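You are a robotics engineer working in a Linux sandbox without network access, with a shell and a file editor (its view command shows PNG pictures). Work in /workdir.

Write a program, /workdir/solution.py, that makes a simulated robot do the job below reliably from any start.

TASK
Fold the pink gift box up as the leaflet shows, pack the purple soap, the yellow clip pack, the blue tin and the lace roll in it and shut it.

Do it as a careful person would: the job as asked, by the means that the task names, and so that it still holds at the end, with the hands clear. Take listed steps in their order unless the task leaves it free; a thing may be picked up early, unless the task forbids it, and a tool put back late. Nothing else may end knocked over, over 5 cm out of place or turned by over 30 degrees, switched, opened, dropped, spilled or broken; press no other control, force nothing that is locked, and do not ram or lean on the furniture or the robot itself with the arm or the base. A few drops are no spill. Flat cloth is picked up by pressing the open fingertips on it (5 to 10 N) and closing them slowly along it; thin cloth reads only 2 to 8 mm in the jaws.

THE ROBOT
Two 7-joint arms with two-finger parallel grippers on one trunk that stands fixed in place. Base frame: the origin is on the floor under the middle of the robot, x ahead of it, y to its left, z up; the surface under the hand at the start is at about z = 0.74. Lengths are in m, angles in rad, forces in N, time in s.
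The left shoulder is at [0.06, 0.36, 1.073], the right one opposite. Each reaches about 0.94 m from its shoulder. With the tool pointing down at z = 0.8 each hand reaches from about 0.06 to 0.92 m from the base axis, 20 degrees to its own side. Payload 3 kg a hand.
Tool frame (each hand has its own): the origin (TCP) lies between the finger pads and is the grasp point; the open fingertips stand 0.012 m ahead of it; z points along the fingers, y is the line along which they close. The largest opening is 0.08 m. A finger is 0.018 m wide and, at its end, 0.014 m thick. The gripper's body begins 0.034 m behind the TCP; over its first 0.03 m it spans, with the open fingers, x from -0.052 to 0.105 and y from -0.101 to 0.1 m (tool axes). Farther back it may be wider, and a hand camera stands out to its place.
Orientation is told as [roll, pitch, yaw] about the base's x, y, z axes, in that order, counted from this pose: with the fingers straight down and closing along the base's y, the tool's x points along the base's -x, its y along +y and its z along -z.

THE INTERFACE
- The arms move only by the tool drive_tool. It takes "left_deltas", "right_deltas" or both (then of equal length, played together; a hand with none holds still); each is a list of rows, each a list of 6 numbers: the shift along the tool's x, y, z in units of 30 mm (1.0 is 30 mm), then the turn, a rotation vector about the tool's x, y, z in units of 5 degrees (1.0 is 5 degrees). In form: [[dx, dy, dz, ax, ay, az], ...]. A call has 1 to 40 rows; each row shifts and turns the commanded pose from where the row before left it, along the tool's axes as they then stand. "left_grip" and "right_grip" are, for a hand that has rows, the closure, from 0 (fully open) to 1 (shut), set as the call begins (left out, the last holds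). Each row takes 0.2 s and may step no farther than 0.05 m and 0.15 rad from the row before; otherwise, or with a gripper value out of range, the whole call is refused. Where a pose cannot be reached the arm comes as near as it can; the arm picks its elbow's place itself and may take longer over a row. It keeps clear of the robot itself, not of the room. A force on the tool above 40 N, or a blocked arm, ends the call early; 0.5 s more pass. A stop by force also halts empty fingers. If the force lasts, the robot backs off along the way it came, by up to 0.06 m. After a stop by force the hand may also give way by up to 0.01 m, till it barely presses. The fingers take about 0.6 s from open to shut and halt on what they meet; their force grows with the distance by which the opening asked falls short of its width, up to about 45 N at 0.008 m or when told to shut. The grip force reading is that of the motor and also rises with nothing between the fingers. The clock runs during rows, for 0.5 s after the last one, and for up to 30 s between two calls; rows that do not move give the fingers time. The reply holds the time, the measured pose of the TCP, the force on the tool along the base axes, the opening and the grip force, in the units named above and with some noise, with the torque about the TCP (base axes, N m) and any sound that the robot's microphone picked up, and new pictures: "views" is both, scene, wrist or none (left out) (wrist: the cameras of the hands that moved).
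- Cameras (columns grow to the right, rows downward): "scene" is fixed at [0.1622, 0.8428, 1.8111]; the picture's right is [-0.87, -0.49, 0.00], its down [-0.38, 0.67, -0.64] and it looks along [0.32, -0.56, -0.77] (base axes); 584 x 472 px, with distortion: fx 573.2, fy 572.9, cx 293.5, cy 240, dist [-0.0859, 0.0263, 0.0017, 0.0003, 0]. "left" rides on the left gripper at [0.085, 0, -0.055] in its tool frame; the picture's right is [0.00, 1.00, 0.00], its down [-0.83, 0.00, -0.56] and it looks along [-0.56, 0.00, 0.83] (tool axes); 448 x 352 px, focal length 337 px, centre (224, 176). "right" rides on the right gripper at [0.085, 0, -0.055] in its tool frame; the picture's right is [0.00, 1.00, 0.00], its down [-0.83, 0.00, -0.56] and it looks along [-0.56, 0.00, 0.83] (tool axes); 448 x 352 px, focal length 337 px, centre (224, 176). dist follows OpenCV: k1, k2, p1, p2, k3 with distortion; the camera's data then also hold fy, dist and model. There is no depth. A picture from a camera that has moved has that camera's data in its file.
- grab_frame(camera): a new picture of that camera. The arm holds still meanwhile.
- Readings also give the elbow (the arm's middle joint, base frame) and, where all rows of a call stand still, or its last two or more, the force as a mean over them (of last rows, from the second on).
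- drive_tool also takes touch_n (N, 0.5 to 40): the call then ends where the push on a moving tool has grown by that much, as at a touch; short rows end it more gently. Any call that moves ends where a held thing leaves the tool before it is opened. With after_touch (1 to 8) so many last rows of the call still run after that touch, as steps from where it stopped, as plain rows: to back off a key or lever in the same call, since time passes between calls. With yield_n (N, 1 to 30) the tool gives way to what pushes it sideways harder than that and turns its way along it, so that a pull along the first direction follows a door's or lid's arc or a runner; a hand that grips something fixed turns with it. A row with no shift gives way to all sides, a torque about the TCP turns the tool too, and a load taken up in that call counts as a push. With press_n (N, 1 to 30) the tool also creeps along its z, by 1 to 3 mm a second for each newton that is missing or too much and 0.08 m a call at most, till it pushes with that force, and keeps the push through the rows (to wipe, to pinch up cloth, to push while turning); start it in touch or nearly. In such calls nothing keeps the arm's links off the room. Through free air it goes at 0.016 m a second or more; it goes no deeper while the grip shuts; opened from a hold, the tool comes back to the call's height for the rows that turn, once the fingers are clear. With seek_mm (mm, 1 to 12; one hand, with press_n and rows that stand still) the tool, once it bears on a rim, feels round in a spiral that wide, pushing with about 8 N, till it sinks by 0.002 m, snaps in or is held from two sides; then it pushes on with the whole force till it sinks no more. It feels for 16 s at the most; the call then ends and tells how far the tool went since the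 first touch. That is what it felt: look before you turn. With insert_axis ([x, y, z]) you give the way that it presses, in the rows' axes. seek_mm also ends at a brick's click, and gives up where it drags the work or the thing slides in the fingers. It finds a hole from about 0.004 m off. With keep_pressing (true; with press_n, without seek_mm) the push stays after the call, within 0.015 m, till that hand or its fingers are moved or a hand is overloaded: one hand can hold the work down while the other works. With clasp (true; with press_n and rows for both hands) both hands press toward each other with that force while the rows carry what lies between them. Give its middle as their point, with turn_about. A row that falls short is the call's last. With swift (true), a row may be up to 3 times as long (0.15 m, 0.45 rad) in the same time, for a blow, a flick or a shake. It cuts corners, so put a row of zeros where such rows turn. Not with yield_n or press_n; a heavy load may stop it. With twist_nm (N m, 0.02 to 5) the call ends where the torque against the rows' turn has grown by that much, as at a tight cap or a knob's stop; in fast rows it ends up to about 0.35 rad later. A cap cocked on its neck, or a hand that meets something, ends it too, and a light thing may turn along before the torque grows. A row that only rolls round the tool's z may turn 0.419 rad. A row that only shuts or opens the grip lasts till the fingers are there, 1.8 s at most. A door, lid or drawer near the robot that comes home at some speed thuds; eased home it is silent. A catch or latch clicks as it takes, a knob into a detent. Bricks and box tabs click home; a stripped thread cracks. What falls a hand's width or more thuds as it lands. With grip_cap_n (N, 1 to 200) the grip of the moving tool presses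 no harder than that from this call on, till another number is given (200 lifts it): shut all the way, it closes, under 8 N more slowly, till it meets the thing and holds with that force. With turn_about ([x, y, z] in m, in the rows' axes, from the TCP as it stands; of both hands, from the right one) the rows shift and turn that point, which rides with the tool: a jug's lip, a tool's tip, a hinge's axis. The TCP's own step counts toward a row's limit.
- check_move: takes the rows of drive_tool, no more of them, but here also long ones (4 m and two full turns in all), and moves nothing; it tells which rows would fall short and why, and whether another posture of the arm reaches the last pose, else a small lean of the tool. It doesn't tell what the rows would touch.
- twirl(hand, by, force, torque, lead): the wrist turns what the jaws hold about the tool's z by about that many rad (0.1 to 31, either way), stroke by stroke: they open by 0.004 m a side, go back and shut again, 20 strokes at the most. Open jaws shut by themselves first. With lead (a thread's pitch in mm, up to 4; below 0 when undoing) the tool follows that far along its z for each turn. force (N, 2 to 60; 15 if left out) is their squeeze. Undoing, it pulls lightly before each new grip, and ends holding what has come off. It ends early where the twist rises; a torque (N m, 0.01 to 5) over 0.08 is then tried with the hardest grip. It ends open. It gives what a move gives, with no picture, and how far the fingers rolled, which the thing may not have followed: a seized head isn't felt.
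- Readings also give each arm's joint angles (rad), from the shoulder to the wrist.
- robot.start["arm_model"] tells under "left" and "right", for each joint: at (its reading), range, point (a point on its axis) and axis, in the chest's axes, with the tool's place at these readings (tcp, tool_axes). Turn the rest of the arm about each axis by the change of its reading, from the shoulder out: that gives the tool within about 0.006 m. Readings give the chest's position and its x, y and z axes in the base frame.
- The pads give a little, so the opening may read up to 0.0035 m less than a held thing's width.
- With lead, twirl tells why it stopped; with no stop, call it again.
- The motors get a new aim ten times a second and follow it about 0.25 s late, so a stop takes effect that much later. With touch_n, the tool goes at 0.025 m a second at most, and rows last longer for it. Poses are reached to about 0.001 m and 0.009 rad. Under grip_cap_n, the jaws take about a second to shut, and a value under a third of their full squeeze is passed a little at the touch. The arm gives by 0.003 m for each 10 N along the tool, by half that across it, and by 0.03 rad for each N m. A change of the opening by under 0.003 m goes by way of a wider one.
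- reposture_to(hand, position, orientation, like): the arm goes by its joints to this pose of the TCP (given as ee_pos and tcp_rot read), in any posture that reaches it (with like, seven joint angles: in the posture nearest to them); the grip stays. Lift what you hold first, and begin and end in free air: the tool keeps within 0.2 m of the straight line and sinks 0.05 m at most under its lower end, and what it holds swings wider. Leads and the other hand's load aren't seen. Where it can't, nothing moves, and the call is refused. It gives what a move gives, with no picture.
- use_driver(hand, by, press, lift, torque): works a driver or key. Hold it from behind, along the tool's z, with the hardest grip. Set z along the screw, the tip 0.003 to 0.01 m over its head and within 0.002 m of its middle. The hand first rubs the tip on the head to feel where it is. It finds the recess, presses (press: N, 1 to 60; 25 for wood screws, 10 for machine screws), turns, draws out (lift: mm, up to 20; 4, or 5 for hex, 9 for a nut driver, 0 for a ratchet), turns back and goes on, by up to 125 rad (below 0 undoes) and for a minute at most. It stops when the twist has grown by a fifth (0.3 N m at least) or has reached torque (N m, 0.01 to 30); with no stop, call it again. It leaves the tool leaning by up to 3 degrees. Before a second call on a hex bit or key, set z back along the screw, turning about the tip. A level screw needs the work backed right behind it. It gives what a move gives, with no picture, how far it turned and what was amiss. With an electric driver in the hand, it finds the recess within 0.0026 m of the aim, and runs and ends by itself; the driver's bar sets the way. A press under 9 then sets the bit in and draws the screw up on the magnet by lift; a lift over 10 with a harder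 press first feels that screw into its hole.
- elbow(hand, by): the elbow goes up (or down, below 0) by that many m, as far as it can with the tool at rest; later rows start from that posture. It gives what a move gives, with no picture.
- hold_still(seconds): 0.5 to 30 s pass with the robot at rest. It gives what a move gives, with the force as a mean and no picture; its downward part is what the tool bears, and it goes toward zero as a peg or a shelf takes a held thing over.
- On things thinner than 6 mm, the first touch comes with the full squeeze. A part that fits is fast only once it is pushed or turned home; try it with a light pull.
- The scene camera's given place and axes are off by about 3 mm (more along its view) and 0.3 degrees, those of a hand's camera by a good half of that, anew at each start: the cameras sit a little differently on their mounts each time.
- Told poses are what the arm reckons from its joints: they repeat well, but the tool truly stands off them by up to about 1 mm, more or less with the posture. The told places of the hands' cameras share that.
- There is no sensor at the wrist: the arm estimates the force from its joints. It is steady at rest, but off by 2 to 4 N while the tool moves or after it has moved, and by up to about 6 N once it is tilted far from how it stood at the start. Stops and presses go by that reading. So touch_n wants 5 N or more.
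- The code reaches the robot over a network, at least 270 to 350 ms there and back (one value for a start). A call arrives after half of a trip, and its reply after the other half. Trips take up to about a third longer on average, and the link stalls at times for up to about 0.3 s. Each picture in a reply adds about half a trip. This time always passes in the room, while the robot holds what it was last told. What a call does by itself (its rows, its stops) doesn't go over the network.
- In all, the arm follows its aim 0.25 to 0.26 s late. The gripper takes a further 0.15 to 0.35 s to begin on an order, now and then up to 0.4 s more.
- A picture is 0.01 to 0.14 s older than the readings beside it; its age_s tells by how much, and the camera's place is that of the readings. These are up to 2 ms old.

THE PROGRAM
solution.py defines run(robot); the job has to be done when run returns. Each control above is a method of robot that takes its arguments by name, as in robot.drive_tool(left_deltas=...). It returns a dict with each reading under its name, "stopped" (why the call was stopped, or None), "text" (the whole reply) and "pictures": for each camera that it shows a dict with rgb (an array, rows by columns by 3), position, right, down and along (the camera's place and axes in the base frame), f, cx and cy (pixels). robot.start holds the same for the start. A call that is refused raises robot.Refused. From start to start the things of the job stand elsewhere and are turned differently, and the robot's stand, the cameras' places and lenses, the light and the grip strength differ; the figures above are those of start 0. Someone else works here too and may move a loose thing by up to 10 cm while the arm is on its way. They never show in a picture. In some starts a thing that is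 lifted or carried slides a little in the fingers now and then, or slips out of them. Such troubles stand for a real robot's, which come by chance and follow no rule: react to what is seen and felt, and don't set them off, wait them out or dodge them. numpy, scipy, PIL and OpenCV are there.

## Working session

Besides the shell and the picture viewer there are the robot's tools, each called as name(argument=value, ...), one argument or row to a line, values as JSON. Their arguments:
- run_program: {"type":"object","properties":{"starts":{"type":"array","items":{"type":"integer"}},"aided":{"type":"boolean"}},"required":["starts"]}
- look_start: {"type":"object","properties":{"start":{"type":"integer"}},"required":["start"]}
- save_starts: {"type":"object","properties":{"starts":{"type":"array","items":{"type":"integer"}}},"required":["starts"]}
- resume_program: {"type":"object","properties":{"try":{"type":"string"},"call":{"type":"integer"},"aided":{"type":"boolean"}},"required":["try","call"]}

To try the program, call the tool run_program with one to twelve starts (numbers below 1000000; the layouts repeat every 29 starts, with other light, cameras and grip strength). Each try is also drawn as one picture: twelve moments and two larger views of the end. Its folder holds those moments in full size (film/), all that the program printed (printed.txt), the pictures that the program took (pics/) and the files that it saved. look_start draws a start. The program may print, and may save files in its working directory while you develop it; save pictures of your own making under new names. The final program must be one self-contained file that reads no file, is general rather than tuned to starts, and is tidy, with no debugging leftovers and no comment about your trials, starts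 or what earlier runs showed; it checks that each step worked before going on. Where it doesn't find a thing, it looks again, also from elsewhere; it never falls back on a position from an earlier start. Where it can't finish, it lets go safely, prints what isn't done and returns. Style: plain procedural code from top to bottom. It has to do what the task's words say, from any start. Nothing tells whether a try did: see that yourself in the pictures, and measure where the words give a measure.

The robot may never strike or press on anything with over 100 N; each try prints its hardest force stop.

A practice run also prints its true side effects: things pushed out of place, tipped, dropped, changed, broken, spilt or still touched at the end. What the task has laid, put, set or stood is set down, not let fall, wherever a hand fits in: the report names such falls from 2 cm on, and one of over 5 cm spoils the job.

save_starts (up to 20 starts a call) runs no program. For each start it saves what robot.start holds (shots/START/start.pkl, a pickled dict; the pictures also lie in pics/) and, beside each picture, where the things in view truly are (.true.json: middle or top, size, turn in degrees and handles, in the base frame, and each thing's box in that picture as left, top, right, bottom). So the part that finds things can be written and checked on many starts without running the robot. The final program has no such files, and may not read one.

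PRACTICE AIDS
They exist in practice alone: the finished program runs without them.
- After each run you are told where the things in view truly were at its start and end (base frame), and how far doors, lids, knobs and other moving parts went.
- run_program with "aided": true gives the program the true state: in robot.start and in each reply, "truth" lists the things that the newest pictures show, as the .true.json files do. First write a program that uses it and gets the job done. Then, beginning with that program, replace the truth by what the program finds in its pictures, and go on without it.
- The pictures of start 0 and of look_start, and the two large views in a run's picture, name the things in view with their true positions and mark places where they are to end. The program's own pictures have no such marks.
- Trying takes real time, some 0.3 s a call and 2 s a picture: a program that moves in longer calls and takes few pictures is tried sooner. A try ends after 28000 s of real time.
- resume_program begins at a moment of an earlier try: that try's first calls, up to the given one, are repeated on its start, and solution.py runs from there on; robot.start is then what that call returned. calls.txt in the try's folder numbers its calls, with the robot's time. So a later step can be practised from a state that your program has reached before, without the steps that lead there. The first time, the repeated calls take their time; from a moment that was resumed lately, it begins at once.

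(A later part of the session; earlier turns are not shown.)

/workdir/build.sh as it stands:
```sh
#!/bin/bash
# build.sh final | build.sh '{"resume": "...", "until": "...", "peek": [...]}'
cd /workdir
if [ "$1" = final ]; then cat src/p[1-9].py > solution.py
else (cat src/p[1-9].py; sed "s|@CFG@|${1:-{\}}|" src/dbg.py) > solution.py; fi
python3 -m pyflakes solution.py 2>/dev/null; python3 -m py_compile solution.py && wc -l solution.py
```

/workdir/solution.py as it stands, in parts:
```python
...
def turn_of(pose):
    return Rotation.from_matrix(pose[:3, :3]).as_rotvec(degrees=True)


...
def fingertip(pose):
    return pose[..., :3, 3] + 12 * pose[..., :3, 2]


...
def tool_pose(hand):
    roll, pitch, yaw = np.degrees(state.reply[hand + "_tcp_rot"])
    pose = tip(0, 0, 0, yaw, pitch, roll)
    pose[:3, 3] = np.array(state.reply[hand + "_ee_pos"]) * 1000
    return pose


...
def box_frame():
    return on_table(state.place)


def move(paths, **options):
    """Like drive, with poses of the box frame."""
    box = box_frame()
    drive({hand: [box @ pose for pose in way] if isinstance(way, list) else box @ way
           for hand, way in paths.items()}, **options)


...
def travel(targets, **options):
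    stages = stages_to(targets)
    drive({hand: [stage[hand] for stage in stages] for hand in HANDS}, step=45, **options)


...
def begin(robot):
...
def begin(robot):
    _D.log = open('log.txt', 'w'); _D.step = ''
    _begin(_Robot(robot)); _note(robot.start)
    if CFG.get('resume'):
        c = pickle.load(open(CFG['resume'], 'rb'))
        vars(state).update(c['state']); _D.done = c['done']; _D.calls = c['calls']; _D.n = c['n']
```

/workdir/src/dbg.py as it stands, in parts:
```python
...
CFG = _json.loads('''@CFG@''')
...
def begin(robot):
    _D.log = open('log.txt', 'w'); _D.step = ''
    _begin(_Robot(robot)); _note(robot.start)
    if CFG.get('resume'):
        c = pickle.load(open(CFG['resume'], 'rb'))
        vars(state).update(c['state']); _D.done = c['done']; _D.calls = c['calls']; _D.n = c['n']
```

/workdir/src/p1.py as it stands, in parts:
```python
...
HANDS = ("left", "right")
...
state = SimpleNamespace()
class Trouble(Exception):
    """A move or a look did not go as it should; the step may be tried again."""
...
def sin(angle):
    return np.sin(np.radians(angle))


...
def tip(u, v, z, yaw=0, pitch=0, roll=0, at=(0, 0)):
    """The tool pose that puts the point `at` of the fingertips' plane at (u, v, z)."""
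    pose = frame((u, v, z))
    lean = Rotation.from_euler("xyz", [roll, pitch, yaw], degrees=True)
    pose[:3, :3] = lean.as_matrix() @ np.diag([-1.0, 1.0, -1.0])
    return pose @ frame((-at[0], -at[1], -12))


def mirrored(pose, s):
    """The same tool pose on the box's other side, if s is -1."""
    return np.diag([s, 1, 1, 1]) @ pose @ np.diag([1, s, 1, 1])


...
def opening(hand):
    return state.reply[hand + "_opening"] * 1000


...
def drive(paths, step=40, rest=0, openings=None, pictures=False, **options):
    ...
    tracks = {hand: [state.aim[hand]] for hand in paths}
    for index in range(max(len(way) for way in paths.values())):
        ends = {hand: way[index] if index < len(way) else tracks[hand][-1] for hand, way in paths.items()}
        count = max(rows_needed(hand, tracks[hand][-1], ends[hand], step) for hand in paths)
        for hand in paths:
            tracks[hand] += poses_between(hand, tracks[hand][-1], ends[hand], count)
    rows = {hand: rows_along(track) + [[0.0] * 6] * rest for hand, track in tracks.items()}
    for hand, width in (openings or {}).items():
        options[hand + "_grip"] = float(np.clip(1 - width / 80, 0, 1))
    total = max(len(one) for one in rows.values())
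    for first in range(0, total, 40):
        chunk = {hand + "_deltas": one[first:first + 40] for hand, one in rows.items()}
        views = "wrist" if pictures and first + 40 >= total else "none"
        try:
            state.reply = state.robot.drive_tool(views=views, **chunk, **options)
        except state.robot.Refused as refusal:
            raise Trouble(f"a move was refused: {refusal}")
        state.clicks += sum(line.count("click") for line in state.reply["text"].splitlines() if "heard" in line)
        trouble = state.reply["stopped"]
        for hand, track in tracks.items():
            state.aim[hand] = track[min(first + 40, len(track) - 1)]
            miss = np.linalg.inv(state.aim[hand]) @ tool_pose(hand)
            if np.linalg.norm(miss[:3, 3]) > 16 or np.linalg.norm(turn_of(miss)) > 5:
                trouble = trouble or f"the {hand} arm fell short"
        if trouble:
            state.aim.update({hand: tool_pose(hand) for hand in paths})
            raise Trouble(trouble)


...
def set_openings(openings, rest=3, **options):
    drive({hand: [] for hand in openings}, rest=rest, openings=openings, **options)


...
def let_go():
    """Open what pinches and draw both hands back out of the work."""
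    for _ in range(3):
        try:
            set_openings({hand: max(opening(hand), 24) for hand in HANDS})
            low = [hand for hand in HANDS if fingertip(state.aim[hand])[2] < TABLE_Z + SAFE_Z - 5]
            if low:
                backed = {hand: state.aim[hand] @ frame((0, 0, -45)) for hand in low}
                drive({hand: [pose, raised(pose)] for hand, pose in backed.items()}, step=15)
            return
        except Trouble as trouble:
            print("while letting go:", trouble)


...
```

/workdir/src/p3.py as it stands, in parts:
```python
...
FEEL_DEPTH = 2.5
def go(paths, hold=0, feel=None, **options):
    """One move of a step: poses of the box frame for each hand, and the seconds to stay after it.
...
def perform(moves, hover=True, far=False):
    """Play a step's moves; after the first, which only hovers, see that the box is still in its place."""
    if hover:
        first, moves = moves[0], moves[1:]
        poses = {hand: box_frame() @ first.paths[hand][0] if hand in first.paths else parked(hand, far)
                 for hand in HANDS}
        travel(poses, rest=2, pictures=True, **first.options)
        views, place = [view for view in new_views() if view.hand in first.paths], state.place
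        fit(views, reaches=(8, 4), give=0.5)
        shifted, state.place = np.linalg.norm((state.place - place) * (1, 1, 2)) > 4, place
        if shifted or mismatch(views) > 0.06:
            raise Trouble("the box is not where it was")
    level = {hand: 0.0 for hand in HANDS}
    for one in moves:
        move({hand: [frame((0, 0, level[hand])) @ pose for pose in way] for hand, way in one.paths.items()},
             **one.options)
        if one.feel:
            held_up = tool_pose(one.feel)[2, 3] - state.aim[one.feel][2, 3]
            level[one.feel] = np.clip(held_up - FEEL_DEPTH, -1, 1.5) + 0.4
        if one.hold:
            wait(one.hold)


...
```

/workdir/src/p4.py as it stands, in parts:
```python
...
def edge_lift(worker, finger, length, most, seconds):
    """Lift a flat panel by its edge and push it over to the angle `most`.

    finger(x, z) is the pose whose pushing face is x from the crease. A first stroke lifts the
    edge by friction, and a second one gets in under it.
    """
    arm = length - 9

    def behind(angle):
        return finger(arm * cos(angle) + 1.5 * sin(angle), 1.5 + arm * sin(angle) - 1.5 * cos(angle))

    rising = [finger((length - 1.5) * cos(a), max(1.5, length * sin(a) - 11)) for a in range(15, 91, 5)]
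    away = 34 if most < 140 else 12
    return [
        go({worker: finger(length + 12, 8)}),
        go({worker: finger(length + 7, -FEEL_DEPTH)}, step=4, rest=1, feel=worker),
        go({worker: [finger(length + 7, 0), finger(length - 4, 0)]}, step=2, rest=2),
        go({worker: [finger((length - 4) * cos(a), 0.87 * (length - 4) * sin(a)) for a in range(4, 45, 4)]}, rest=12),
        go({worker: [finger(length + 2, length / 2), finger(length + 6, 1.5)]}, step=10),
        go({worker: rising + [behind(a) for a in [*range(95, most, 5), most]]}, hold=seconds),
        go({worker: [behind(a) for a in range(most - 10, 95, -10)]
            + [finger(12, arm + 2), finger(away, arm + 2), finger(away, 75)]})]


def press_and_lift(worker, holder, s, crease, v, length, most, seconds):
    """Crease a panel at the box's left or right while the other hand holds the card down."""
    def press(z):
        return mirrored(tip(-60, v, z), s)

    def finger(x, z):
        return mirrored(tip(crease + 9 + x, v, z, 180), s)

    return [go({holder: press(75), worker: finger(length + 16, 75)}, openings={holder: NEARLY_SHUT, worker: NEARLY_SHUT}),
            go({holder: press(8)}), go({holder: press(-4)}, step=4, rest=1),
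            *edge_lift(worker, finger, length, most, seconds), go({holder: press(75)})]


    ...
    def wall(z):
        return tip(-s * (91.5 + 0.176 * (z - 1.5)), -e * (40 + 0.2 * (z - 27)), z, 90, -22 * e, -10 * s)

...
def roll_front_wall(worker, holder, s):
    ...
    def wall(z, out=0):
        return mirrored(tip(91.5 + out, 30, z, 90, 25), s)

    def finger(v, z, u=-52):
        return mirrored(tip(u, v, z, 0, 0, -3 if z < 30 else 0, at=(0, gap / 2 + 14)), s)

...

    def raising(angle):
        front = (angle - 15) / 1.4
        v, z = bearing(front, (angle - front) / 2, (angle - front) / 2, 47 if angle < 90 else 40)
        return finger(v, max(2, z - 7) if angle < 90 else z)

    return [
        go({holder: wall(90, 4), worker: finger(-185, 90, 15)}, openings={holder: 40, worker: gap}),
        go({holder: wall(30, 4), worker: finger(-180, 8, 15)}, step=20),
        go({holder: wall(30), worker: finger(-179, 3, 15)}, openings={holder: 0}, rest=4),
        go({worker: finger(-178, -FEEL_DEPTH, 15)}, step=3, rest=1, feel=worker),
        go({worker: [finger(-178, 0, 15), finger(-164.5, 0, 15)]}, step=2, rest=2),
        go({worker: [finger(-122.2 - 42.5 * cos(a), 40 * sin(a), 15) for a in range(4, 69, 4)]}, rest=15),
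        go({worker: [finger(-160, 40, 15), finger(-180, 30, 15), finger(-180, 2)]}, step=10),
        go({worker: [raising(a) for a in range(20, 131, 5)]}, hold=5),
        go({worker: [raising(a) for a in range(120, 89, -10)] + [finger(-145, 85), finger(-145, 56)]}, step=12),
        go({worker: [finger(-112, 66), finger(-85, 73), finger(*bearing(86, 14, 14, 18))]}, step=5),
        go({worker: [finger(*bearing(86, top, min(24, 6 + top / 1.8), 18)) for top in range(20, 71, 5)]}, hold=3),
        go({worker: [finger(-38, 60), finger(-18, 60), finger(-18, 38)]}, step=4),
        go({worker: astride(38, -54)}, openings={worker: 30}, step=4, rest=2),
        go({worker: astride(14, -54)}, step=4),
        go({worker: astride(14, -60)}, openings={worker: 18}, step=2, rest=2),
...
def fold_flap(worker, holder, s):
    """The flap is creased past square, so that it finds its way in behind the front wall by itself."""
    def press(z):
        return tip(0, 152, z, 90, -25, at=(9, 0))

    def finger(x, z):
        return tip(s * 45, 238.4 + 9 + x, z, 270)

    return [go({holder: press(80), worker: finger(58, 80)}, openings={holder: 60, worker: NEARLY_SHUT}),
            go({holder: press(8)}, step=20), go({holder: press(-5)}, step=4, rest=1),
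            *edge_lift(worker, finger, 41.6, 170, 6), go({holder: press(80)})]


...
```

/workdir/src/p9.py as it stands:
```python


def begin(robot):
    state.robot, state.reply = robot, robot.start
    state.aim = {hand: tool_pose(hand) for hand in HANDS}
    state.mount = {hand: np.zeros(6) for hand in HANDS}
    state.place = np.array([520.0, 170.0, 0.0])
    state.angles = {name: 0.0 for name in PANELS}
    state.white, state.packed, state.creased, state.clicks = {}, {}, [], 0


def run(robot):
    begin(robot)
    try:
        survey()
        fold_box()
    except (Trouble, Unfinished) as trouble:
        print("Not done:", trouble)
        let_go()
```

View /workdir/runs/062_start13/film.png

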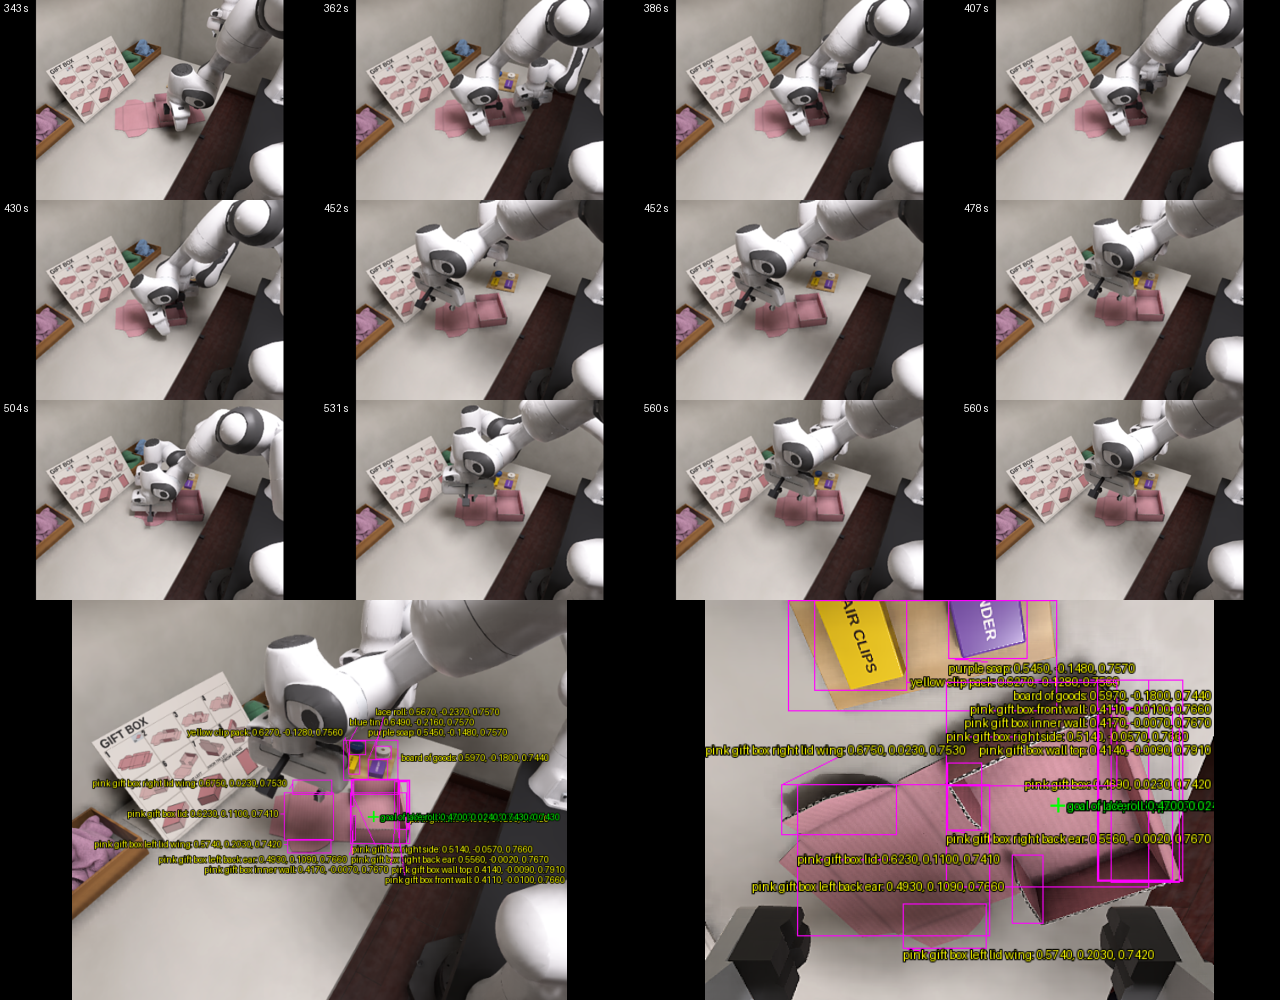

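```bash
cd /workdir && python3 - <<'EOF'
s=open('src/p4.py').read()
s=s.replace('''        go({worker: finger(length + 12, 8)}),
        go({worker: finger(length + 7, -FEEL_DEPTH)}, step=4, rest=1, feel=worker),
        go({worker: [finger(length + 7, 0), finger(length - 4, 0)]}, step=2, rest=2),
''','''        go({worker: [finger(length + 12, 14), finger(length + 8, 9), finger(length + 6, 6)]}, step=20),
        go({worker: finger(length + 6, -FEEL_DEPTH)}, step=1, rest=1, feel=worker),
        go({worker: [finger(length + 6, 0), finger(length - 4, 0)]}, step=0.8, rest=2),
''')
s=s.replace('''        go({worker: [finger(length + 2, length / 2), finger(length + 6, 1.5)]}, step=10),
''','''        go({worker: [finger(length + 2, length / 2), finger(length + 6, 7), finger(length + 6, 4), finger(length + 5, 2)]}, step=8),
''')
s=s.replace('''max(1.5, length * sin(a) - 11)''','''max(2, length * sin(a) - 11)''')
s=s.replace('''        return mirrored(tip(-60, v, z), s)
''','''        return mirrored(tip(-52, v, z, 0, -20, at=(9, 0)), s)
''')
s=s.replace('''go({holder: press(8)}), go({holder: press(-4)}, step=4, rest=1),''','''go({holder: press(10)}, step=20), go({holder: press(-4)}, step=2, rest=1),''')
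s=s.replace('''go({holder: press(8)}, step=20), go({holder: press(-5)}, step=4, rest=1),''','''go({holder: press(10)}, step=20), go({holder: press(-5)}, step=2, rest=1),''')
s=s.replace('''        go({holder: wall(30, 4), worker: finger(-180, 8, 15)}, step=20),
        go({holder: wall(30), worker: finger(-179, 3, 15)}, openings={holder: 0}, rest=4),
        go({worker: finger(-178, -FEEL_DEPTH, 15)}, step=3, rest=1, feel=worker),
        go({worker: [finger(-178, 0, 15), finger(-164.5, 0, 15)]}, step=2, rest=2),
''','''        go({holder: wall(30, 4), worker: finger(-180, 12, 15)}, step=20),
        go({holder: wall(30), worker: finger(-176, 5, 15)}, openings={holder: 0}, rest=4),
        go({worker: finger(-176, -FEEL_DEPTH, 15)}, step=1, rest=1, feel=worker),
        go({worker: [finger(-176, 0, 15), finger(-164.5, 0, 15)]}, step=0.8, rest=2),
''')
s=s.replace('''finger(-180, 30, 15), finger(-180, 2)]}, step=10),''','''finger(-180, 30, 15), finger(-180, 7), finger(-180, 4)]}, step=10),''')
s=s.replace("max(2, z - 7) if angle < 90","max(4, z - 7) if angle < 90")
open('src/p4.py','w').write(s)
s=open('src/p1.py').read()
s=s.replace('''        options[hand + "_grip"] = float(np.clip(1 - width / 80, 0, 1))
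''','''        options[hand + "_grip"] = float(np.clip(1 - width / 80, 0, 1))
        state.pinching[hand] = width == 0
''')
s=s.replace('''            set_openings({hand: max(opening(hand), 24) for hand in HANDS})
''','''            if any(state.pinching.values()):
                set_openings({hand: opening(hand) + 24 for hand in HANDS if state.pinching[hand]})
''')
open('src/p1.py','w').write(s)
s=open('src/p9.py').read()
s=s.replace('''    state.place = np''','''    state.pinching = {hand: False for hand in HANDS}
    state.place = np''')
open('src/p9.py','w').write(s)
EOF
ls runs/062_start13/ | grep ck; ./build.sh '{"resume":"/workdir/runs/062_start13/ck_179.pkl","tries":2}'
```

```text
ck_156.pkl
ck_165.pkl
ck_179.pkl
ck_189.pkl
ck_199.pkl
1238 solution.py
```

resume_program(
  try="062_start13",
  call=179,
  aided=true,
)

```text
start 13: the program ran to its end; ended at 581 s after 23 calls; force stops 1, the hardest at 40 N; side effects: none; picture: runs/063_start13/film.png
truly, at the start (base frame, m): pink gift box middle [0.5, 0.16, 0.741], turned -20.0 degrees; purple soap middle [0.545, -0.148, 0.757], turned 14.0 degrees; pink gift box inside top [0.501, 0.162, 0.743], turned -20.0 degrees; yellow clip pack middle [0.627, -0.128, 0.756], turned 14.0 degrees; blue tin middle [0.649, -0.216, 0.757], turned 14.0 degrees; lace roll middle [0.567, -0.237, 0.757], turned 14.0 degrees; board of goods middle [0.597, -0.18, 0.744], turned 14.0 degrees; pink gift box right side middle [0.61, 0.121, 0.741], turned to 0.0 degrees (shut 90.0, open 0.0); pink gift box back wall middle [0.531, 0.246, 0.741], turned to -0.0 degrees (shut 90.0, open 0.0); pink gift box front wall middle [0.469, 0.074, 0.741], turned to -0.0 degrees (shut 90.0, open 0.0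); pink gift box right back ear middle [0.64, 0.207, 0.741], turned to 0.0 degrees (shut 90.0, open 0.0); pink gift box wall top middle [0.46, 0.048, 0.741], turned to -0.0 degrees (shut 90.0, open 0.0); pink gift box right front ear middle [0.578, 0.034, 0.741], turned to -0.0 degrees (shut 90.0, open 0.0); pink gift box left side middle [0.391, 0.199, 0.741], turned to -0.0 degrees (shut 90.0, open 0.0); pink gift box inner wall middle [0.451, 0.022, 0.741], turned to -0.0 degrees (shut 90.0, open 0.0); pink gift box left back ear middle [0.421, 0.285, 0.741], turned to 0.0 degrees (shut 90.0, open 0.0)
truly, at the end (base frame, m): pink gift box middle [0.474, 0.02, 0.742], turned -60.0 degrees; purple soap middle [0.545, -0.148, 0.757], turned 14.0 degrees; pink gift box inside top [0.475, 0.021, 0.743], turned -60.0 degrees; yellow clip pack middle [0.627, -0.128, 0.756], turned 14.0 degrees; blue tin middle [0.649, -0.216, 0.757], turned 14.0 degrees; lace roll middle [0.567, -0.237, 0.757], turned 14.0 degrees; pink gift box right side middle [0.519, -0.06, 0.766], turned to 88.8 degrees (shut 90.0, open 0.0); pink gift box left lid wing middle [0.578, 0.2, 0.742], turned to 1.4 degrees (shut 90.0, open 0.0); pink gift box right back ear middle [0.561, -0.005, 0.767], turned to 88.5 degrees (shut 90.0, open 0.0); board of goods middle [0.597, -0.18, 0.744], turned 14.0 degrees; pink gift box left back ear middle [0.497, 0.107, 0.766], turned to 90.0 degrees (shut 90.0, open 0.0); pink gift box wall top middle [0.419, -0.012, 0.791], turned to 81.9 degrees (shut 90.0, open 0.0); pink gift box lid middle [0.628, 0.108, 0.741], turned to 0.0 degrees (shut 90.0, open 0.0); pink gift box inner wall middle [0.422, -0.01, 0.767], turned to 97.2 degrees (shut 90.0, open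 0.0); pink gift box front wall middle [0.416, -0.013, 0.766], turned to 89.5 degrees (shut 90.0, open 0.0); pink gift box right lid wing middle [0.68, 0.021, 0.753], turned to 40.4 degrees (shut 90.0, open 0.0)
truly, parts that move: pink gift box right side turns from 90 (shut) to 0 (open) degrees: 0 at the start, 0 to 88.8 on the way, 88.8 at the end; pink gift box back wall turns from 90 (shut) to 0 (open) degrees: -0 at the start, -0.1 to 0.1 on the way, -0 at the end; pink gift box front wall turns from 90 (shut) to 0 (open) degrees: -0 at the start, -0 to 89.5 on the way, 89.5 at the end; pink gift box right back ear turns from 90 (shut) to 0 (open) degrees: 0 at the start, 0 to 88.6 on the way, 88.5 at the end; pink gift box wall top turns from 90 (shut) to 0 (open) degrees: -0 at the start, -0 to 81.9 on the way, 81.9 at the end; pink gift box right front ear turns from 90 (shut) to 0 (open) degrees: -0 at the start, -0 to 89.6 on the way, 89.6 at the end; pink gift box left side turns from 90 (shut) to 0 (open) degrees: -0 at the start, -0 to 90 on the way, 89.8 at the end; pink gift box inner wall turns from 90 (shut) to 0 (open) degrees: -0 at the start, -0 to 97.2 on the way, 97.2 at the end
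left wing (call 179, real 71)
left wing: stopped in row 12 (left hand): the force on the tool passed its limit at 40 N (the readings are from after the stop); the commanded pose is now the measured one
  look v31 c188 t=540 at[472,21,-60] mm=0.000 err[-0.1,-1.6,-0.1] WT=69/82 IW=69/97 LW=-0/0
  look v33 c202 t=581 at[473,19,-60] mm=0.000 err[-1.0,-1.1,-0.1] WT=68/82 IW=69/97 LW=1/1
Not done: the left wing could not be folded
```

```bash
cd /workdir && cut -c1-200 runs/063_start13/log.txt; grep -h "F\[" runs/058_start13/log.txt | sed -n 4,18p | cut -c1-160
```

```text
left wing (call 179, real 71)
180 CHECK 0.9s 12 every row is in reach
181 t=519 l[-154.1  191.6   71.8] F[1 2 1] o4 r[ 53.4 190.1  72.9] F[-1  4  1] o3
182 t=521 r[ 53.  189.4   7.8] F[1 2 0] o3
183 t=524 r[ 53.5 190.8   5.8] F[ 0 -7 22] o3
184 t=526 l[-143.7  191.7    3.9] F[0 1 0] o4
185 t=528 l[-144.2  191.7    0.4] F[-2 -2 12] o4
186 t=532 l[-140.6  192.2    0.4] F[ 0 -1  3] o4 STOP stopped in row 12 (left hand): the force on the tool passed its limit at 40 N (the readings are from after the stop); the commanded pose is now th
187 t=535 l[-140.6  192.1  190.6] F[0 0 0] o4 r[ 69.4 191.2 197.1] F[-1  3 -1] o3
188 t=540 l[-151.4  191.7  219.8] F[1 1 0] o80 r[151.9  20.9 226.4] F[-1  2 -1] o80
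  look v31 c188 t=540 at[472,21,-60] mm=0.000 err[-0.1,-1.6,-0.1] WT=69/82 IW=69/97 LW=-0/0
189 CHECK 1.1s 12 every row is in reach
190 t=546 l[-153.1  192.1   74.8] F[ 0  2 -1] o5 r[ 54.  191.4  84.7] F[ 0  1 -1] o3
191 t=548 r[ 53.5 190.7  19.4] F[1 3 0] o3
192 t=550 r[ 53.8 191.1   6.4] F[0 3 3] o3
193 t=552 l[-143.   191.9    6.7] F[1 2 1] o5
194 t=555 l[-143.   192.2    0.5] F[-1  1  5] o4
195 t=560 l[-134.2  192.     1. ] F[-4  1 -1] o5
196 t=566 l[-122.6  192.2   24. ] F[ 2  0 -1] o5
197 t=568 l[-141.5  191.9    3.5] F[ 1 -1 -1] o5
198 t=572 l[-94.8 191.8  35. ] F[1 0 0] o5
199 t=574 l[-94.9 191.9  35. ] F[ 1  0 -1] o5 r[ 54.  191.2   6.4] F[0 2 5] o3
200 t=576 l[-130.2  192.2   76.5] F[2 1 0] o5
201 t=577 r[ 54.1 191.1  84. ] F[ 0  2 -1] o3
202 t=581 l[-144.4  191.4  220.3] F[ 0 -1  0] o80 r[159.7  20.4 226.2] F[-1  2  0] o80
  look v33 c202 t=581 at[473,19,-60] mm=0.000 err[-1.0,-1.1,-0.1] WT=68/82 IW=69/97 LW=1/1
4 t=23 l[-60.6 -40.9  73.9] F[1 1 0] o4 r[165.9 -40.9  73.8] F[0 2 0] o4
5 t=25 l[-60.5 -41.3   7.2] F[-1  1  0] o4
6 t=26 l[-60.6 -41.1   3. ] F[-6  2 21] o4
7 t=28 r[161.3 -41.1   7.2] F[2 1 0] o4
8 t=29 r[158.3 -40.8   0.4] F[3 1 6] o4
9 t=32 r[149.6 -41.3   0.5] F[8 3 0] o4
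10 t=38 r[139.4 -42.   31.2] F[13 -1  4] o4
11 t=40 r[154.9 -40.8   1.8] F[ 0  1 -2] o4
12 t=46 r[ 72.5 -40.6  31.6] F[5 1 2] o4
13 t=53 l[-60.3 -41.5   3. ] F[-5  1 23] o4 r[ 72.1 -40.6  31.2] F[5 1 1] o4
14 t=55 r[133.9 -41.5  74.1] F[2 1 0] o4
15 t=56 l[-61.  -39.8  73. ] F[ 2  0 -1] o4
16 t=61 l[-63.3 213.4 218.7] F[ 2 -1  0] o80 r[  50.5 -106.9  219.3] F[2 1 1] o80
17 t=70 l[107.2  -1.6  86.6] F[1 0 0] o40 r[ 120.3 -486.6  259. ] F[-1 -1  1] o80
18 t=72 l[95.8 -1.8 26. ] F[ 0  2 -1] o40
```

```bash
cd /workdir && ./build.sh '{"resume":"/workdir/runs/062_start13/ck_179.pkl"}' && cat >> solution.py <<'EOF'
def err():
    return ' '.join(f"{h[0]} {(tool_pose(h)[:3,3]-state.aim[h][:3,3])} {turn_of(np.linalg.inv(state.aim[h])@tool_pose(h))}" for h in HANDS)+f" t={state.reply['time']:.1f}"
def sync(h):
    rpy=Rotation.from_matrix(state.aim[h][:3,:3]@np.diag([-1.,1,-1])).as_euler('xyz')
    j=state.reply[h+'_joint angles']
    state.reply=state.robot.reposture_to(hand=h,position=(state.aim[h][:3,3]/1000).tolist(),orientation=rpy.tolist(),like=j)
    print('dj',np.round(np.array(state.reply[h+'_joint angles'])-j,3).tolist())
def run(robot):
    begin(robot); state.reply=robot.start
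    print(err())
    for h in HANDS: sync(h); print(err())
    print(state.reply['text'][:300])
    travel({'left':box_frame()@tip(-160,192,75,0),'right':box_frame()@tip(160,100,75,180)},rest=2,openings={'left':4,'right':4}); print(err())
    move({'left':tip(-160,192,6,0),'right':tip(160,100,6,180)},step=20); print(err())
    for z,st in ((-2.5,1),(0,1),(0.5,1),(1,1),(1.5,1),(2,1),(3,1),(1.5,1),(1,1),(0.5,1)):
        move({'left':tip(-160,192,z,0),'right':tip(160,100,z,180)},step=st,rest=1)
        print(z,[(round(fingertip(tool_pose(h))[2]-740,1),state.reply[h+'_wrist_force'][2]) for h in HANDS])
    move({'left':tip(-160,192,1.2,0),'right':tip(160,100,1.2,180)},step=1,rest=1)
    for u in (155,150,145):
        move({'left':tip(-u,192,1.2,0),'right':tip(u,100,1.2,180)},step=2)
        print(u,[(round(fingertip(tool_pose(h))[2]-740,1),state.reply[h+'_wrist_force'][2]) for h in HANDS])
EOF
```

```text
1238 solution.py
```

resume_program(
  try="062_start13",
  call=179,
  aided=true,
)

```text
start 13: the program ran to its end; ended at 542 s after 18 calls; force stops 0; side effects: gift board is still touched; picture: runs/064_start13/film.png
truly, at the start (base frame, m): pink gift box middle [0.5, 0.16, 0.741], turned -20.0 degrees; purple soap middle [0.545, -0.148, 0.757], turned 14.0 degrees; pink gift box inside top [0.501, 0.162, 0.743], turned -20.0 degrees; yellow clip pack middle [0.627, -0.128, 0.756], turned 14.0 degrees; blue tin middle [0.649, -0.216, 0.757], turned 14.0 degrees; lace roll middle [0.567, -0.237, 0.757], turned 14.0 degrees; board of goods middle [0.597, -0.18, 0.744], turned 14.0 degrees; pink gift box right side middle [0.61, 0.121, 0.741], turned to 0.0 degrees (shut 90.0, open 0.0); pink gift box back wall middle [0.531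, 0.246, 0.741], turned to -0.0 degrees (shut 90.0, open 0.0); pink gift box front wall middle [0.469, 0.074, 0.741], turned to -0.0 degrees (shut 90.0, open 0.0); pink gift box right back ear middle [0.64, 0.207, 0.741], turned to 0.0 degrees (shut 90.0, open 0.0); pink gift box wall top middle [0.46, 0.048, 0.741], turned to -0.0 degrees (shut 90.0, open 0.0); pink gift box right front ear middle [0.578, 0.034, 0.741], turned to -0.0 degrees (shut 90.0, open 0.0); pink gift box left side middle [0.391, 0.199, 0.741], turned to -0.0 degrees (shut 90.0, open 0.0); pink gift box inner wall middle [0.451, 0.022, 0.741], turned to -0.0 degrees (shut 90.0, open 0.0); pink gift box left back ear middle [0.421, 0.285, 0.741], turned to 0.0 degrees (shut 90.0, open 0.0)
truly, at the end (base frame, m): pink gift box middle [0.471, 0.022, 0.742], turned -60.0 degrees; purple soap middle [0.546, -0.144, 0.757], turned 17.0 degrees; pink gift box inside top [0.473, 0.023, 0.743], turned -60.0 degrees; yellow clip pack middle [0.626, -0.12, 0.756], turned 17.0 degrees; lace roll middle [0.572, -0.231, 0.757], turned 17.0 degrees; pink gift box left lid wing middle [0.575, 0.203, 0.742], turned to 0.5 degrees (shut 90.0, open 0.0); pink gift box right lid wing middle [0.678, 0.024, 0.753], turned to 40.4 degrees (shut 90.0, open 0.0); pink gift box right back ear middle [0.559, -0.003, 0.767], turned to 88.6 degrees (shut 90.0, open 0.0); pink gift box right side middle [0.517, -0.058, 0.766], turned to 88.8 degrees (shut 90.0, open 0.0); board of goods middle [0.598, -0.173, 0.744], turned 17.0 degrees; pink gift box lid middle [0.625, 0.11, 0.742], turned to 0.0 degrees (shut 90.0, open 0.0); pink gift box back wall middle [0.55, 0.067, 0.742], turned to -0.1 degrees (shut 90.0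, open 0.0); pink gift box left back ear middle [0.494, 0.109, 0.766], turned to 90.0 degrees (shut 90.0, open 0.0); pink gift box lid flap middle [0.696, 0.15, 0.742], turned to 0.2 degrees (shut 90.0, open 0.0); pink gift box left side middle [0.426, 0.101, 0.766], turned to 89.9 degrees (shut 90.0, open 0.0); pink gift box inner wall middle [0.419, -0.008, 0.767], turned to 97.2 degrees (shut 90.0, open 0.0)
truly, parts that move: pink gift box right side turns from 90 (shut) to 0 (open) degrees: 0 at the start, 0 to 88.8 on the way, 88.8 at the end; pink gift box back wall turns from 90 (shut) to 0 (open) degrees: -0 at the start, -0.1 to -0 on the way, -0.1 at the end; pink gift box front wall turns from 90 (shut) to 0 (open) degrees: -0 at the start, -0 to 89.5 on the way, 89.5 at the end; pink gift box right back ear turns from 90 (shut) to 0 (open) degrees: 0 at the start, 0 to 88.6 on the way, 88.6 at the end; pink gift box wall top turns from 90 (shut) to 0 (open) degrees: -0 at the start, -0 to 81.9 on the way, 81.9 at the end; pink gift box right front ear turns from 90 (shut) to 0 (open) degrees: -0 at the start, -0 to -0 on the way, -0 at the end; pink gift box left side turns from 90 (shut) to 0 (open) degrees: -0 at the start, -0 to 89.9 on the way, 89.9 at the end; pink gift box inner wall turns from 90 (shut) to 0 (open) degrees: -0 at the start, -0 to 97.2 on the way, 97.2 at the end
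l [-0.9  0.6 -2.8] [-0.2  0.3  0.3] r [ 2.8 -9.2 -5. ] [-0.2 -0.1  0.1] t=512.9
dj [-0.002, 0.002, 0.0, -0.01, 0.008, 0.017, -0.008]
l [-0.1  0.2 -0.2] [0.2 0.1 0.3] r [ 2.8 -9.3 -4.9] [-0.2 -0.1  0.1] t=514.4
dj [0.019, -0.065, -0.021, -0.007, 0.052, -0.04, -0.007]
l [ 0.1  0.1 -0.1] [0.2 0.1 0.3] r [0.4 0.  0. ] [-0.2 -0.1  0.1] t=515.6
time: 515.6
left_ee_pos: [0.5582, 0.2501, 0.9719]
left_tcp_rot: [-0.003, 0.002, -1.576]
left_wrist_force: [1.1, -0.7, 0.1]
left_ft_torque: [0.1, 0.19, 0.09]
left_opening: 0.0798
left_grasp_force: 0.1
left_joint angles: [1.028, 0.033, -0.812, 2.318, 0.033, 0.806, -1.382]
left_elbow: [0.146, 0.3331, 1
l [ 0.7 -0.2 -0.1] [0.1 0.  0.3] r [0.2 0.3 0. ] [ 0.1 -0.1  0.2] t=519.7
l [ 0.3 -0.3  0. ] [0.2 0.  0.2] r [0.6 0.1 2.4] [ 0.1 -0.1  0.2] t=521.4
-2.5 [(np.float64(0.5), 5.8), (np.float64(8.3), 21.4)]
0 [(np.float64(0.7), 1.4), (np.float64(8.3), 17.3)]
0.5 [(np.float64(0.7), 1.2), (np.float64(8.3), 15.3)]
1 [(np.float64(1.6), 0.6), (np.float64(8.3), 15.4)]
1.5 [(np.float64(1.5), 0.5), (np.float64(8.3), 13.2)]
2 [(np.float64(3.1), 1.0), (np.float64(8.3), 13.4)]
3 [(np.float64(3.0), 1.1), (np.float64(8.3), 11.0)]
1.5 [(np.float64(2.3), 0.0), (np.float64(8.3), 14.1)]
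1 [(np.float64(2.4), -0.2), (np.float64(8.3), 16.3)]
0.5 [(np.float64(1.5), 0.2), (np.float64(8.3), 16.1)]
155 [(np.float64(2.4), 0.7), (np.float64(8.3), 16.7)]
150 [(np.float64(2.1), 1.1), (np.float64(8.3), 14.9)]
145 [(np.float64(1.9), 0.6), (np.float64(8.1), 13.6)]
```

```bash
cd /workdir && python3 - <<'EOF'
s=open('src/p1.py').read()
s=s.replace('''        trouble = state.reply["stopped"]
''','''        trouble = state.reply["stopped"] or ("out of reach" in state.reply["text"] and "an arm fell short")
''')
s=s.replace('''            state.aim.update({hand: tool_pose(hand) for hand in paths})
            raise Trouble(trouble)
''','''            state.aim = {hand: tool_pose(hand) for hand in HANDS}
            raise Trouble(trouble)


def zero_drift():
    """Rows are relative, so in free air tell each arm outright where it is meant to be."""
    for hand in HANDS:
        aim = state.aim[hand]
        turn = Rotation.from_matrix(aim[:3, :3] @ np.diag([-1.0, 1.0, -1.0])).as_euler("xyz")
        try:
            state.reply = state.robot.reposture_to(hand=hand, position=(aim[:3, 3] / 1000).tolist(),
                                                   orientation=turn.tolist(), like=state.reply[hand + "_joint angles"])
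        except state.robot.Refused:
            state.aim[hand] = tool_pose(hand)
''')
open('src/p1.py','w').write(s)
s=open('src/p3.py').read()
s=s.replace('''        first, moves = moves[0], moves[1:]
''','''        zero_drift()
        first, moves = moves[0], moves[1:]
''')
s=s.replace("np.clip(held_up - FEEL_DEPTH, -1, 1.5) + 0.4","np.clip(held_up - FEEL_DEPTH, -1, 1.5)")
open('src/p3.py','w').write(s)
s=open('src/p4.py').read()
s=s.replace("[finger(length + 6, 0), finger(length - 4, 0)]}, step=0.8","[finger(length + 6, 1.2), finger(length + 1, 0), finger(length - 4, 0)]}, step=0.8")
s=s.replace("[finger(-176, 0, 15), finger(-164.5, 0, 15)]}, step=0.8","[finger(-176, 1.2, 15), finger(-170, 0, 15), finger(-164.5, 0, 15)]}, step=0.8")
s=s.replace("finger(length + 6, 4), finger(length + 5, 2)]","finger(length + 6, 4), finger(length + 5, 1.5)]")
open('src/p4.py','w').write(s)
s=open('src/dbg.py').read()
s=s.replace("    if CFG.get('resume'):\n","    if CFG.get('resume'):\n")
open('src/dbg.py','w').write(s)
EOF
./build.sh '{"resume":"/workdir/runs/062_start13/ck_179.pkl","tries":2}'
```

```text
1251 solution.py
```

resume_program(
  try="062_start13",
  call=179,
  aided=true,
)

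```text
start 13: the program ran to its end; ended at 749 s after 84 calls; force stops 0; side effects: none; picture: runs/065_start13/film.png
truly, at the start (base frame, m): pink gift box middle [0.5, 0.16, 0.741], turned -20.0 degrees; purple soap middle [0.545, -0.148, 0.757], turned 14.0 degrees; pink gift box inside top [0.501, 0.162, 0.743], turned -20.0 degrees; yellow clip pack middle [0.627, -0.128, 0.756], turned 14.0 degrees; blue tin middle [0.649, -0.216, 0.757], turned 14.0 degrees; lace roll middle [0.567, -0.237, 0.757], turned 14.0 degrees; board of goods middle [0.597, -0.18, 0.744], turned 14.0 degrees; pink gift box right side middle [0.61, 0.121, 0.741], turned to 0.0 degrees (shut 90.0, open 0.0); pink gift box back wall middle [0.531, 0.246, 0.741], turned to -0.0 degrees (shut 90.0, open 0.0); pink gift box front wall middle [0.469, 0.074, 0.741], turned to -0.0 degrees (shut 90.0, open 0.0); pink gift box right back ear middle [0.64, 0.207, 0.741], turned to 0.0 degrees (shut 90.0, open 0.0); pink gift box wall top middle [0.46, 0.048, 0.741], turned to -0.0 degrees (shut 90.0, open 0.0); pink gift box right front ear middle [0.578, 0.034, 0.741], turned to -0.0 degrees (shut 90.0, open 0.0); pink gift box left side middle [0.391, 0.199, 0.741], turned to -0.0 degrees (shut 90.0, open 0.0); pink gift box inner wall middle [0.451, 0.022, 0.741], turned to -0.0 degrees (shut 90.0, open 0.0); pink gift box left back ear middle [0.421, 0.285, 0.741], turned to 0.0 degrees (shut 90.0, open 0.0)
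truly, at the end (base frame, m): pink gift box middle [0.409, 0.262, 0.742], turned -130.0 degrees; pink gift box inside top [0.41, 0.261, 0.743], turned -130.0 degrees; pink gift box left side middle [0.468, 0.332, 0.766], turned to 89.6 degrees (shut 90.0, open 0.0); pink gift box left back ear middle [0.498, 0.27, 0.766], turned to 89.9 degrees (shut 90.0, open 0.0); pink gift box right lid wing middle [0.481, 0.069, 0.753], turned to 40.3 degrees (shut 90.0, open 0.0); pink gift box wall top middle [0.36, 0.303, 0.791], turned to 81.9 degrees (shut 90.0, open 0.0); pink gift box inner wall middle [0.363, 0.301, 0.767], turned to 97.1 degrees (shut 90.0, open 0.0); pink gift box front wall middle [0.358, 0.305, 0.766], turned to 89.5 degrees (shut 90.0, open 0.0); pink gift box lid flap middle [0.601, 0.1, 0.757], turned to 50.2 degrees (shut 90.0, open 0.0); pink gift box right back ear middle [0.416, 0.172, 0.767], turned to 88.5 degrees (shut 90.0, open 0.0); pink gift box lid middle [0.544, 0.148, 0.741], turned to 0.0 degrees (shut 90.0, open 0.0); pink gift box back wall middle [0.478, 0.203, 0.742], turned to -0.0 degrees (shut 90.0, open 0.0); pink gift box left lid wing middle [0.61, 0.222, 0.755], turned to 46.7 degrees (shut 90.0, open 0.0); pink gift box right side middle [0.349, 0.192, 0.766], turned to 88.8 degrees (shut 90.0, open 0.0); board of goods middle [0.597, -0.18, 0.744], turned 14.0 degrees
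truly, parts that move: pink gift box right side turns from 90 (shut) to 0 (open) degrees: 0 at the start, 0 to 88.8 on the way, 88.8 at the end; pink gift box back wall turns from 90 (shut) to 0 (open) degrees: -0 at the start, -0.1 to 0.2 on the way, -0 at the end; pink gift box front wall turns from 90 (shut) to 0 (open) degrees: -0 at the start, -0 to 89.5 on the way, 89.5 at the end; pink gift box right back ear turns from 90 (shut) to 0 (open) degrees: 0 at the start, 0 to 88.6 on the way, 88.5 at the end; pink gift box wall top turns from 90 (shut) to 0 (open) degrees: -0 at the start, -0 to 81.9 on the way, 81.9 at the end; pink gift box right front ear turns from 90 (shut) to 0 (open) degrees: -0 at the start, -0 to -0 on the way, -0 at the end; pink gift box left side turns from 90 (shut) to 0 (open) degrees: -0 at the start, -0 to 89.9 on the way, 89.6 at the end; pink gift box inner wall turns from 90 (shut) to 0 (open) degrees: -0 at the start, -0 to 97.2 on the way, 97.1 at the end
left wing (call 179, real 3)
  look v31 c195 t=556 at[471,20,-60] mm=0.000 err[-0.5,-1.4,-0.1] WT=69/82 IW=70/97 LW=2/3
  look v33 c211 t=601 at[473,19,-60] mm=0.000 err[-0.9,-1.2,0.0] WT=69/82 IW=69/97 LW=47/47
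flap (call 211, real 90)
  carry [ 410.  220. -130.]
  look v35 c222 t=628 at[411,218,-130] mm=0.000 err[-0.8,-0.7,0.2] WT=69/82 IW=69/97 LF=-1/0
flap: the right arm fell short
  look v37 c236 t=676 at[410,220,-130] mm=0.000 err[0.2,-0.2,0.1] WT=68/82 IW=69/97 LF=-2/0
  carry [ 410.  260. -130.]
  look v39 c249 t=701 at[409,260,-130] mm=0.000 err[-0.0,-0.5,0.2] WT=68/82 IW=69/97 LF=-1/0
flap: the right arm fell short
  look v41 c263 t=748 at[408,261,-130] mm=0.000 err[-0.7,-0.7,-0.2] WT=68/82 IW=69/97 LF=49/50
Not done: the flap could not be folded
```

```bash
cd /workdir && cut -c1-230 runs/065_start13/log.txt | grep -v "^2[1-2][0-9] t=6[012]" | grep -v "^24[0-9] t"
```

```text
left wing (call 179, real 3)
180 CHECK 1.0s 12 every row is in reach
183 t=521 l[-153.1  192.2   74.7] F[1 0 1] o4 r[ 43.7 192.2  77.8] F[-1  1 -1] o4
184 t=523 r[ 43.6 191.9  12.4] F[ 0  2 -1] o4
185 t=525 r[ 43.7 192.7   6.1] F[-1 -1 14] o4
186 t=528 l[-143.3  191.9    6.9] F[2 1 0] o4
187 t=530 l[-143.3  191.7    0.5] F[0 2 4] o4
188 t=536 l[-136.4  191.7    0.9] F[-7  1  1] o4
189 t=541 l[-123.4  191.4   23.2] F[0 1 1] o4
190 t=543 l[-142.4  191.8    2.8] F[0 1 1] o4
191 t=548 l[-95.1 192.   34.6] F[0 1 0] o4
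192 t=550 l[-95.2 192.   34.6] F[1 1 0] o4 r[ 45.5 193.7   6. ] F[ 0  1 12] o4
193 t=551 l[-130.8  191.7   75.3] F[ 2  1 -1] o4
194 t=552 r[ 43.6 192.   77. ] F[ 1  1 -1] o4
195 t=556 l[-144.6  191.6  220.6] F[-1  0  1] o80 r[150.6  21.5 218.8] F[-1  0 -1] o80
  look v31 c195 t=556 at[471,20,-60] mm=0.000 err[-0.5,-1.4,-0.1] WT=69/82 IW=70/97 LW=2/3
196 CHECK 0.7s 12 every row is in reach
199 t=565 l[-153.5  192.3   75.1] F[0 1 2] o4 r[ 43.1 192.2  77.8] F[-1  3  0] o3
200 t=567 r[ 43.3 191.7  12.5] F[-2  2  2] o3
201 t=569 r[ 43.8 192.7   6.1] F[-1 -1 16] o3
202 t=572 l[-143.3  191.4    6.5] F[ 0 -1  1] o4
203 t=574 l[-143.5  192.4    0.5] F[ 0 -1  5] o3
204 t=580 l[-136.7  192.     0.4] F[-6  1  0] o4
205 t=585 l[-127.2  192.3   22.7] F[-9  1  3] o4
206 t=587 l[-141.8  192.1    2.7] F[2 2 2] o4
207 t=592 l[-97.  192.1  33.4] F[-1  2 -2] o4
208 t=593 l[-95.8 192.2  33.7] F[ 0  2 -2] o4 r[ 46.6 194.4   6. ] F[ 4  1 15] o3
209 t=595 l[-131.   191.5   76.5] F[0 0 0] o4
210 t=596 r[ 43.4 192.3  77.4] F[ 1  2 -2] o3
  look v33 c211 t=601 at[473,19,-60] mm=0.000 err[-0.9,-1.2,0.0] WT=69/82 IW=69/97 LW=47/47
flap (call 211, real 90)
212 CHECK 2.0s 13 right hand would fall short: row 8, 9, 10, 11 (row 8: the arm would meet the other arm; short by 0.005 m and 0.0 rad; another posture of the arm reaches the las
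213 CHECK 1.3s 13 every row is in reach
  carry [ 410.  220. -130.]
  look v35 c222 t=628 at[411,218,-130] mm=0.000 err[-0.8,-0.7,0.2] WT=69/82 IW=69/97 LF=-1/0
223 CHECK 0.8s 13 every row is in reach
226 t=636 l[ -0.3 160.2  83.6] F[0 1 0] o60 r[ 45.2 305.2  79.6] F[-1  0 -2] o3
227 t=639 l[ -0.  159.7  14.3] F[-2  0 -1] o60
228 t=641 l[ -0.2 160.3   6.6] F[ 1 -1 19] o60
229 t=643 r[ 45.4 294.8   5.6] F[-2 -1  0] o3
230 t=646 r[ 45.  294.5   0.4] F[ 0 -2  5] o3
231 t=651 r[ 45.3 288.2   1.6] F[-2  8  0] o3
232 t=657 r[ 45.5 274.2  23.5] F[-1 -1 -1] o3
233 t=659 r[ 45.2 293.8   2.4] F[-3 -1  0] o3
234 t=667 r[ 45.  234.9  32.9] F[-1  1 -1] o3
235 t=670 l[ -0.3 141.8 182.2] F[ 1  1 -1] o60 r[ 45.4 234.9 189.2] F[-1  0  1] o3
236 t=676 l[-129.5   -2.   212.8] F[1 3 0] o80 r[131.8 215.4 218.9] F[ 0  0 -2] o80
  look v37 c236 t=676 at[410,220,-130] mm=0.000 err[0.2,-0.2,0.1] WT=68/82 IW=69/97 LF=-2/0
237 CHECK 1.4s 13 right hand would fall short: row 10 (row 10: the arm would meet the other arm; short by 0.009 m and 0.0 rad; another posture of the arm reaches the last pose)
238 CHECK 0.7s 13 right hand would fall short: row 10 (row 10: the arm would meet the other arm; short by 0.01 m and 0.0 rad; another posture of the arm reaches the last pose)
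239 CHECK 0.7s 13 right hand would fall short: row 10 (row 10: the arm would meet the other arm; short by 0.01 m and 0.0 rad; another posture of the arm reaches the last pose)
240 CHECK 0.7s 13 every row is in reach
  carry [ 410.  260. -130.]
  look v39 c249 t=701 at[409,260,-130] mm=0.000 err[-0.0,-0.5,0.2] WT=68/82 IW=69/97 LF=-1/0
250 CHECK 1.3s 13 right hand would fall short: row 9, 10, 11 (row 9: the arm would meet the other arm; short by 0.029 m and 0.0 rad; another posture of the arm reaches the last p
253 t=710 l[ -0.4 160.   84.2] F[-1  0 -1] o60 r[ 45.  305.6  79.9] F[-1 -1 -1] o4
254 t=712 l[  0.7 160.2  13.3] F[1 1 0] o60
255 t=714 l[ -0.7 160.4   6.6] F[-1  0 20] o60
256 t=716 r[ 45.3 294.8   6.2] F[-2  1 -1] o4
257 t=719 r[ 44.8 294.4   0.4] F[-1  1  6] o4
258 t=724 r[ 45.4 288.4   1.2] F[-4  6 -2] o4
259 t=730 r[ 45.  273.9  23.6] F[-2  1 -2] o4
260 t=732 r[ 45.5 293.8   1.9] F[-1  0  0] o4
261 t=740 r[ 45.1 243.7  42.4] F[ 6  3 15] o4
262 t=743 l[  0.2 140.8 182.2] F[1 0 0] o60 r[ 44.8 243.1 182.2] F[-3  2 -2] o4
263 t=748 l[-127.    -3.   211.8] F[0 1 1] o80 r[131.7 214.8 212.8] F[-2  0 -1] o80
  look v41 c263 t=748 at[408,261,-130] mm=0.000 err[-0.7,-0.7,-0.2] WT=68/82 IW=69/97 LF=49/50
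```

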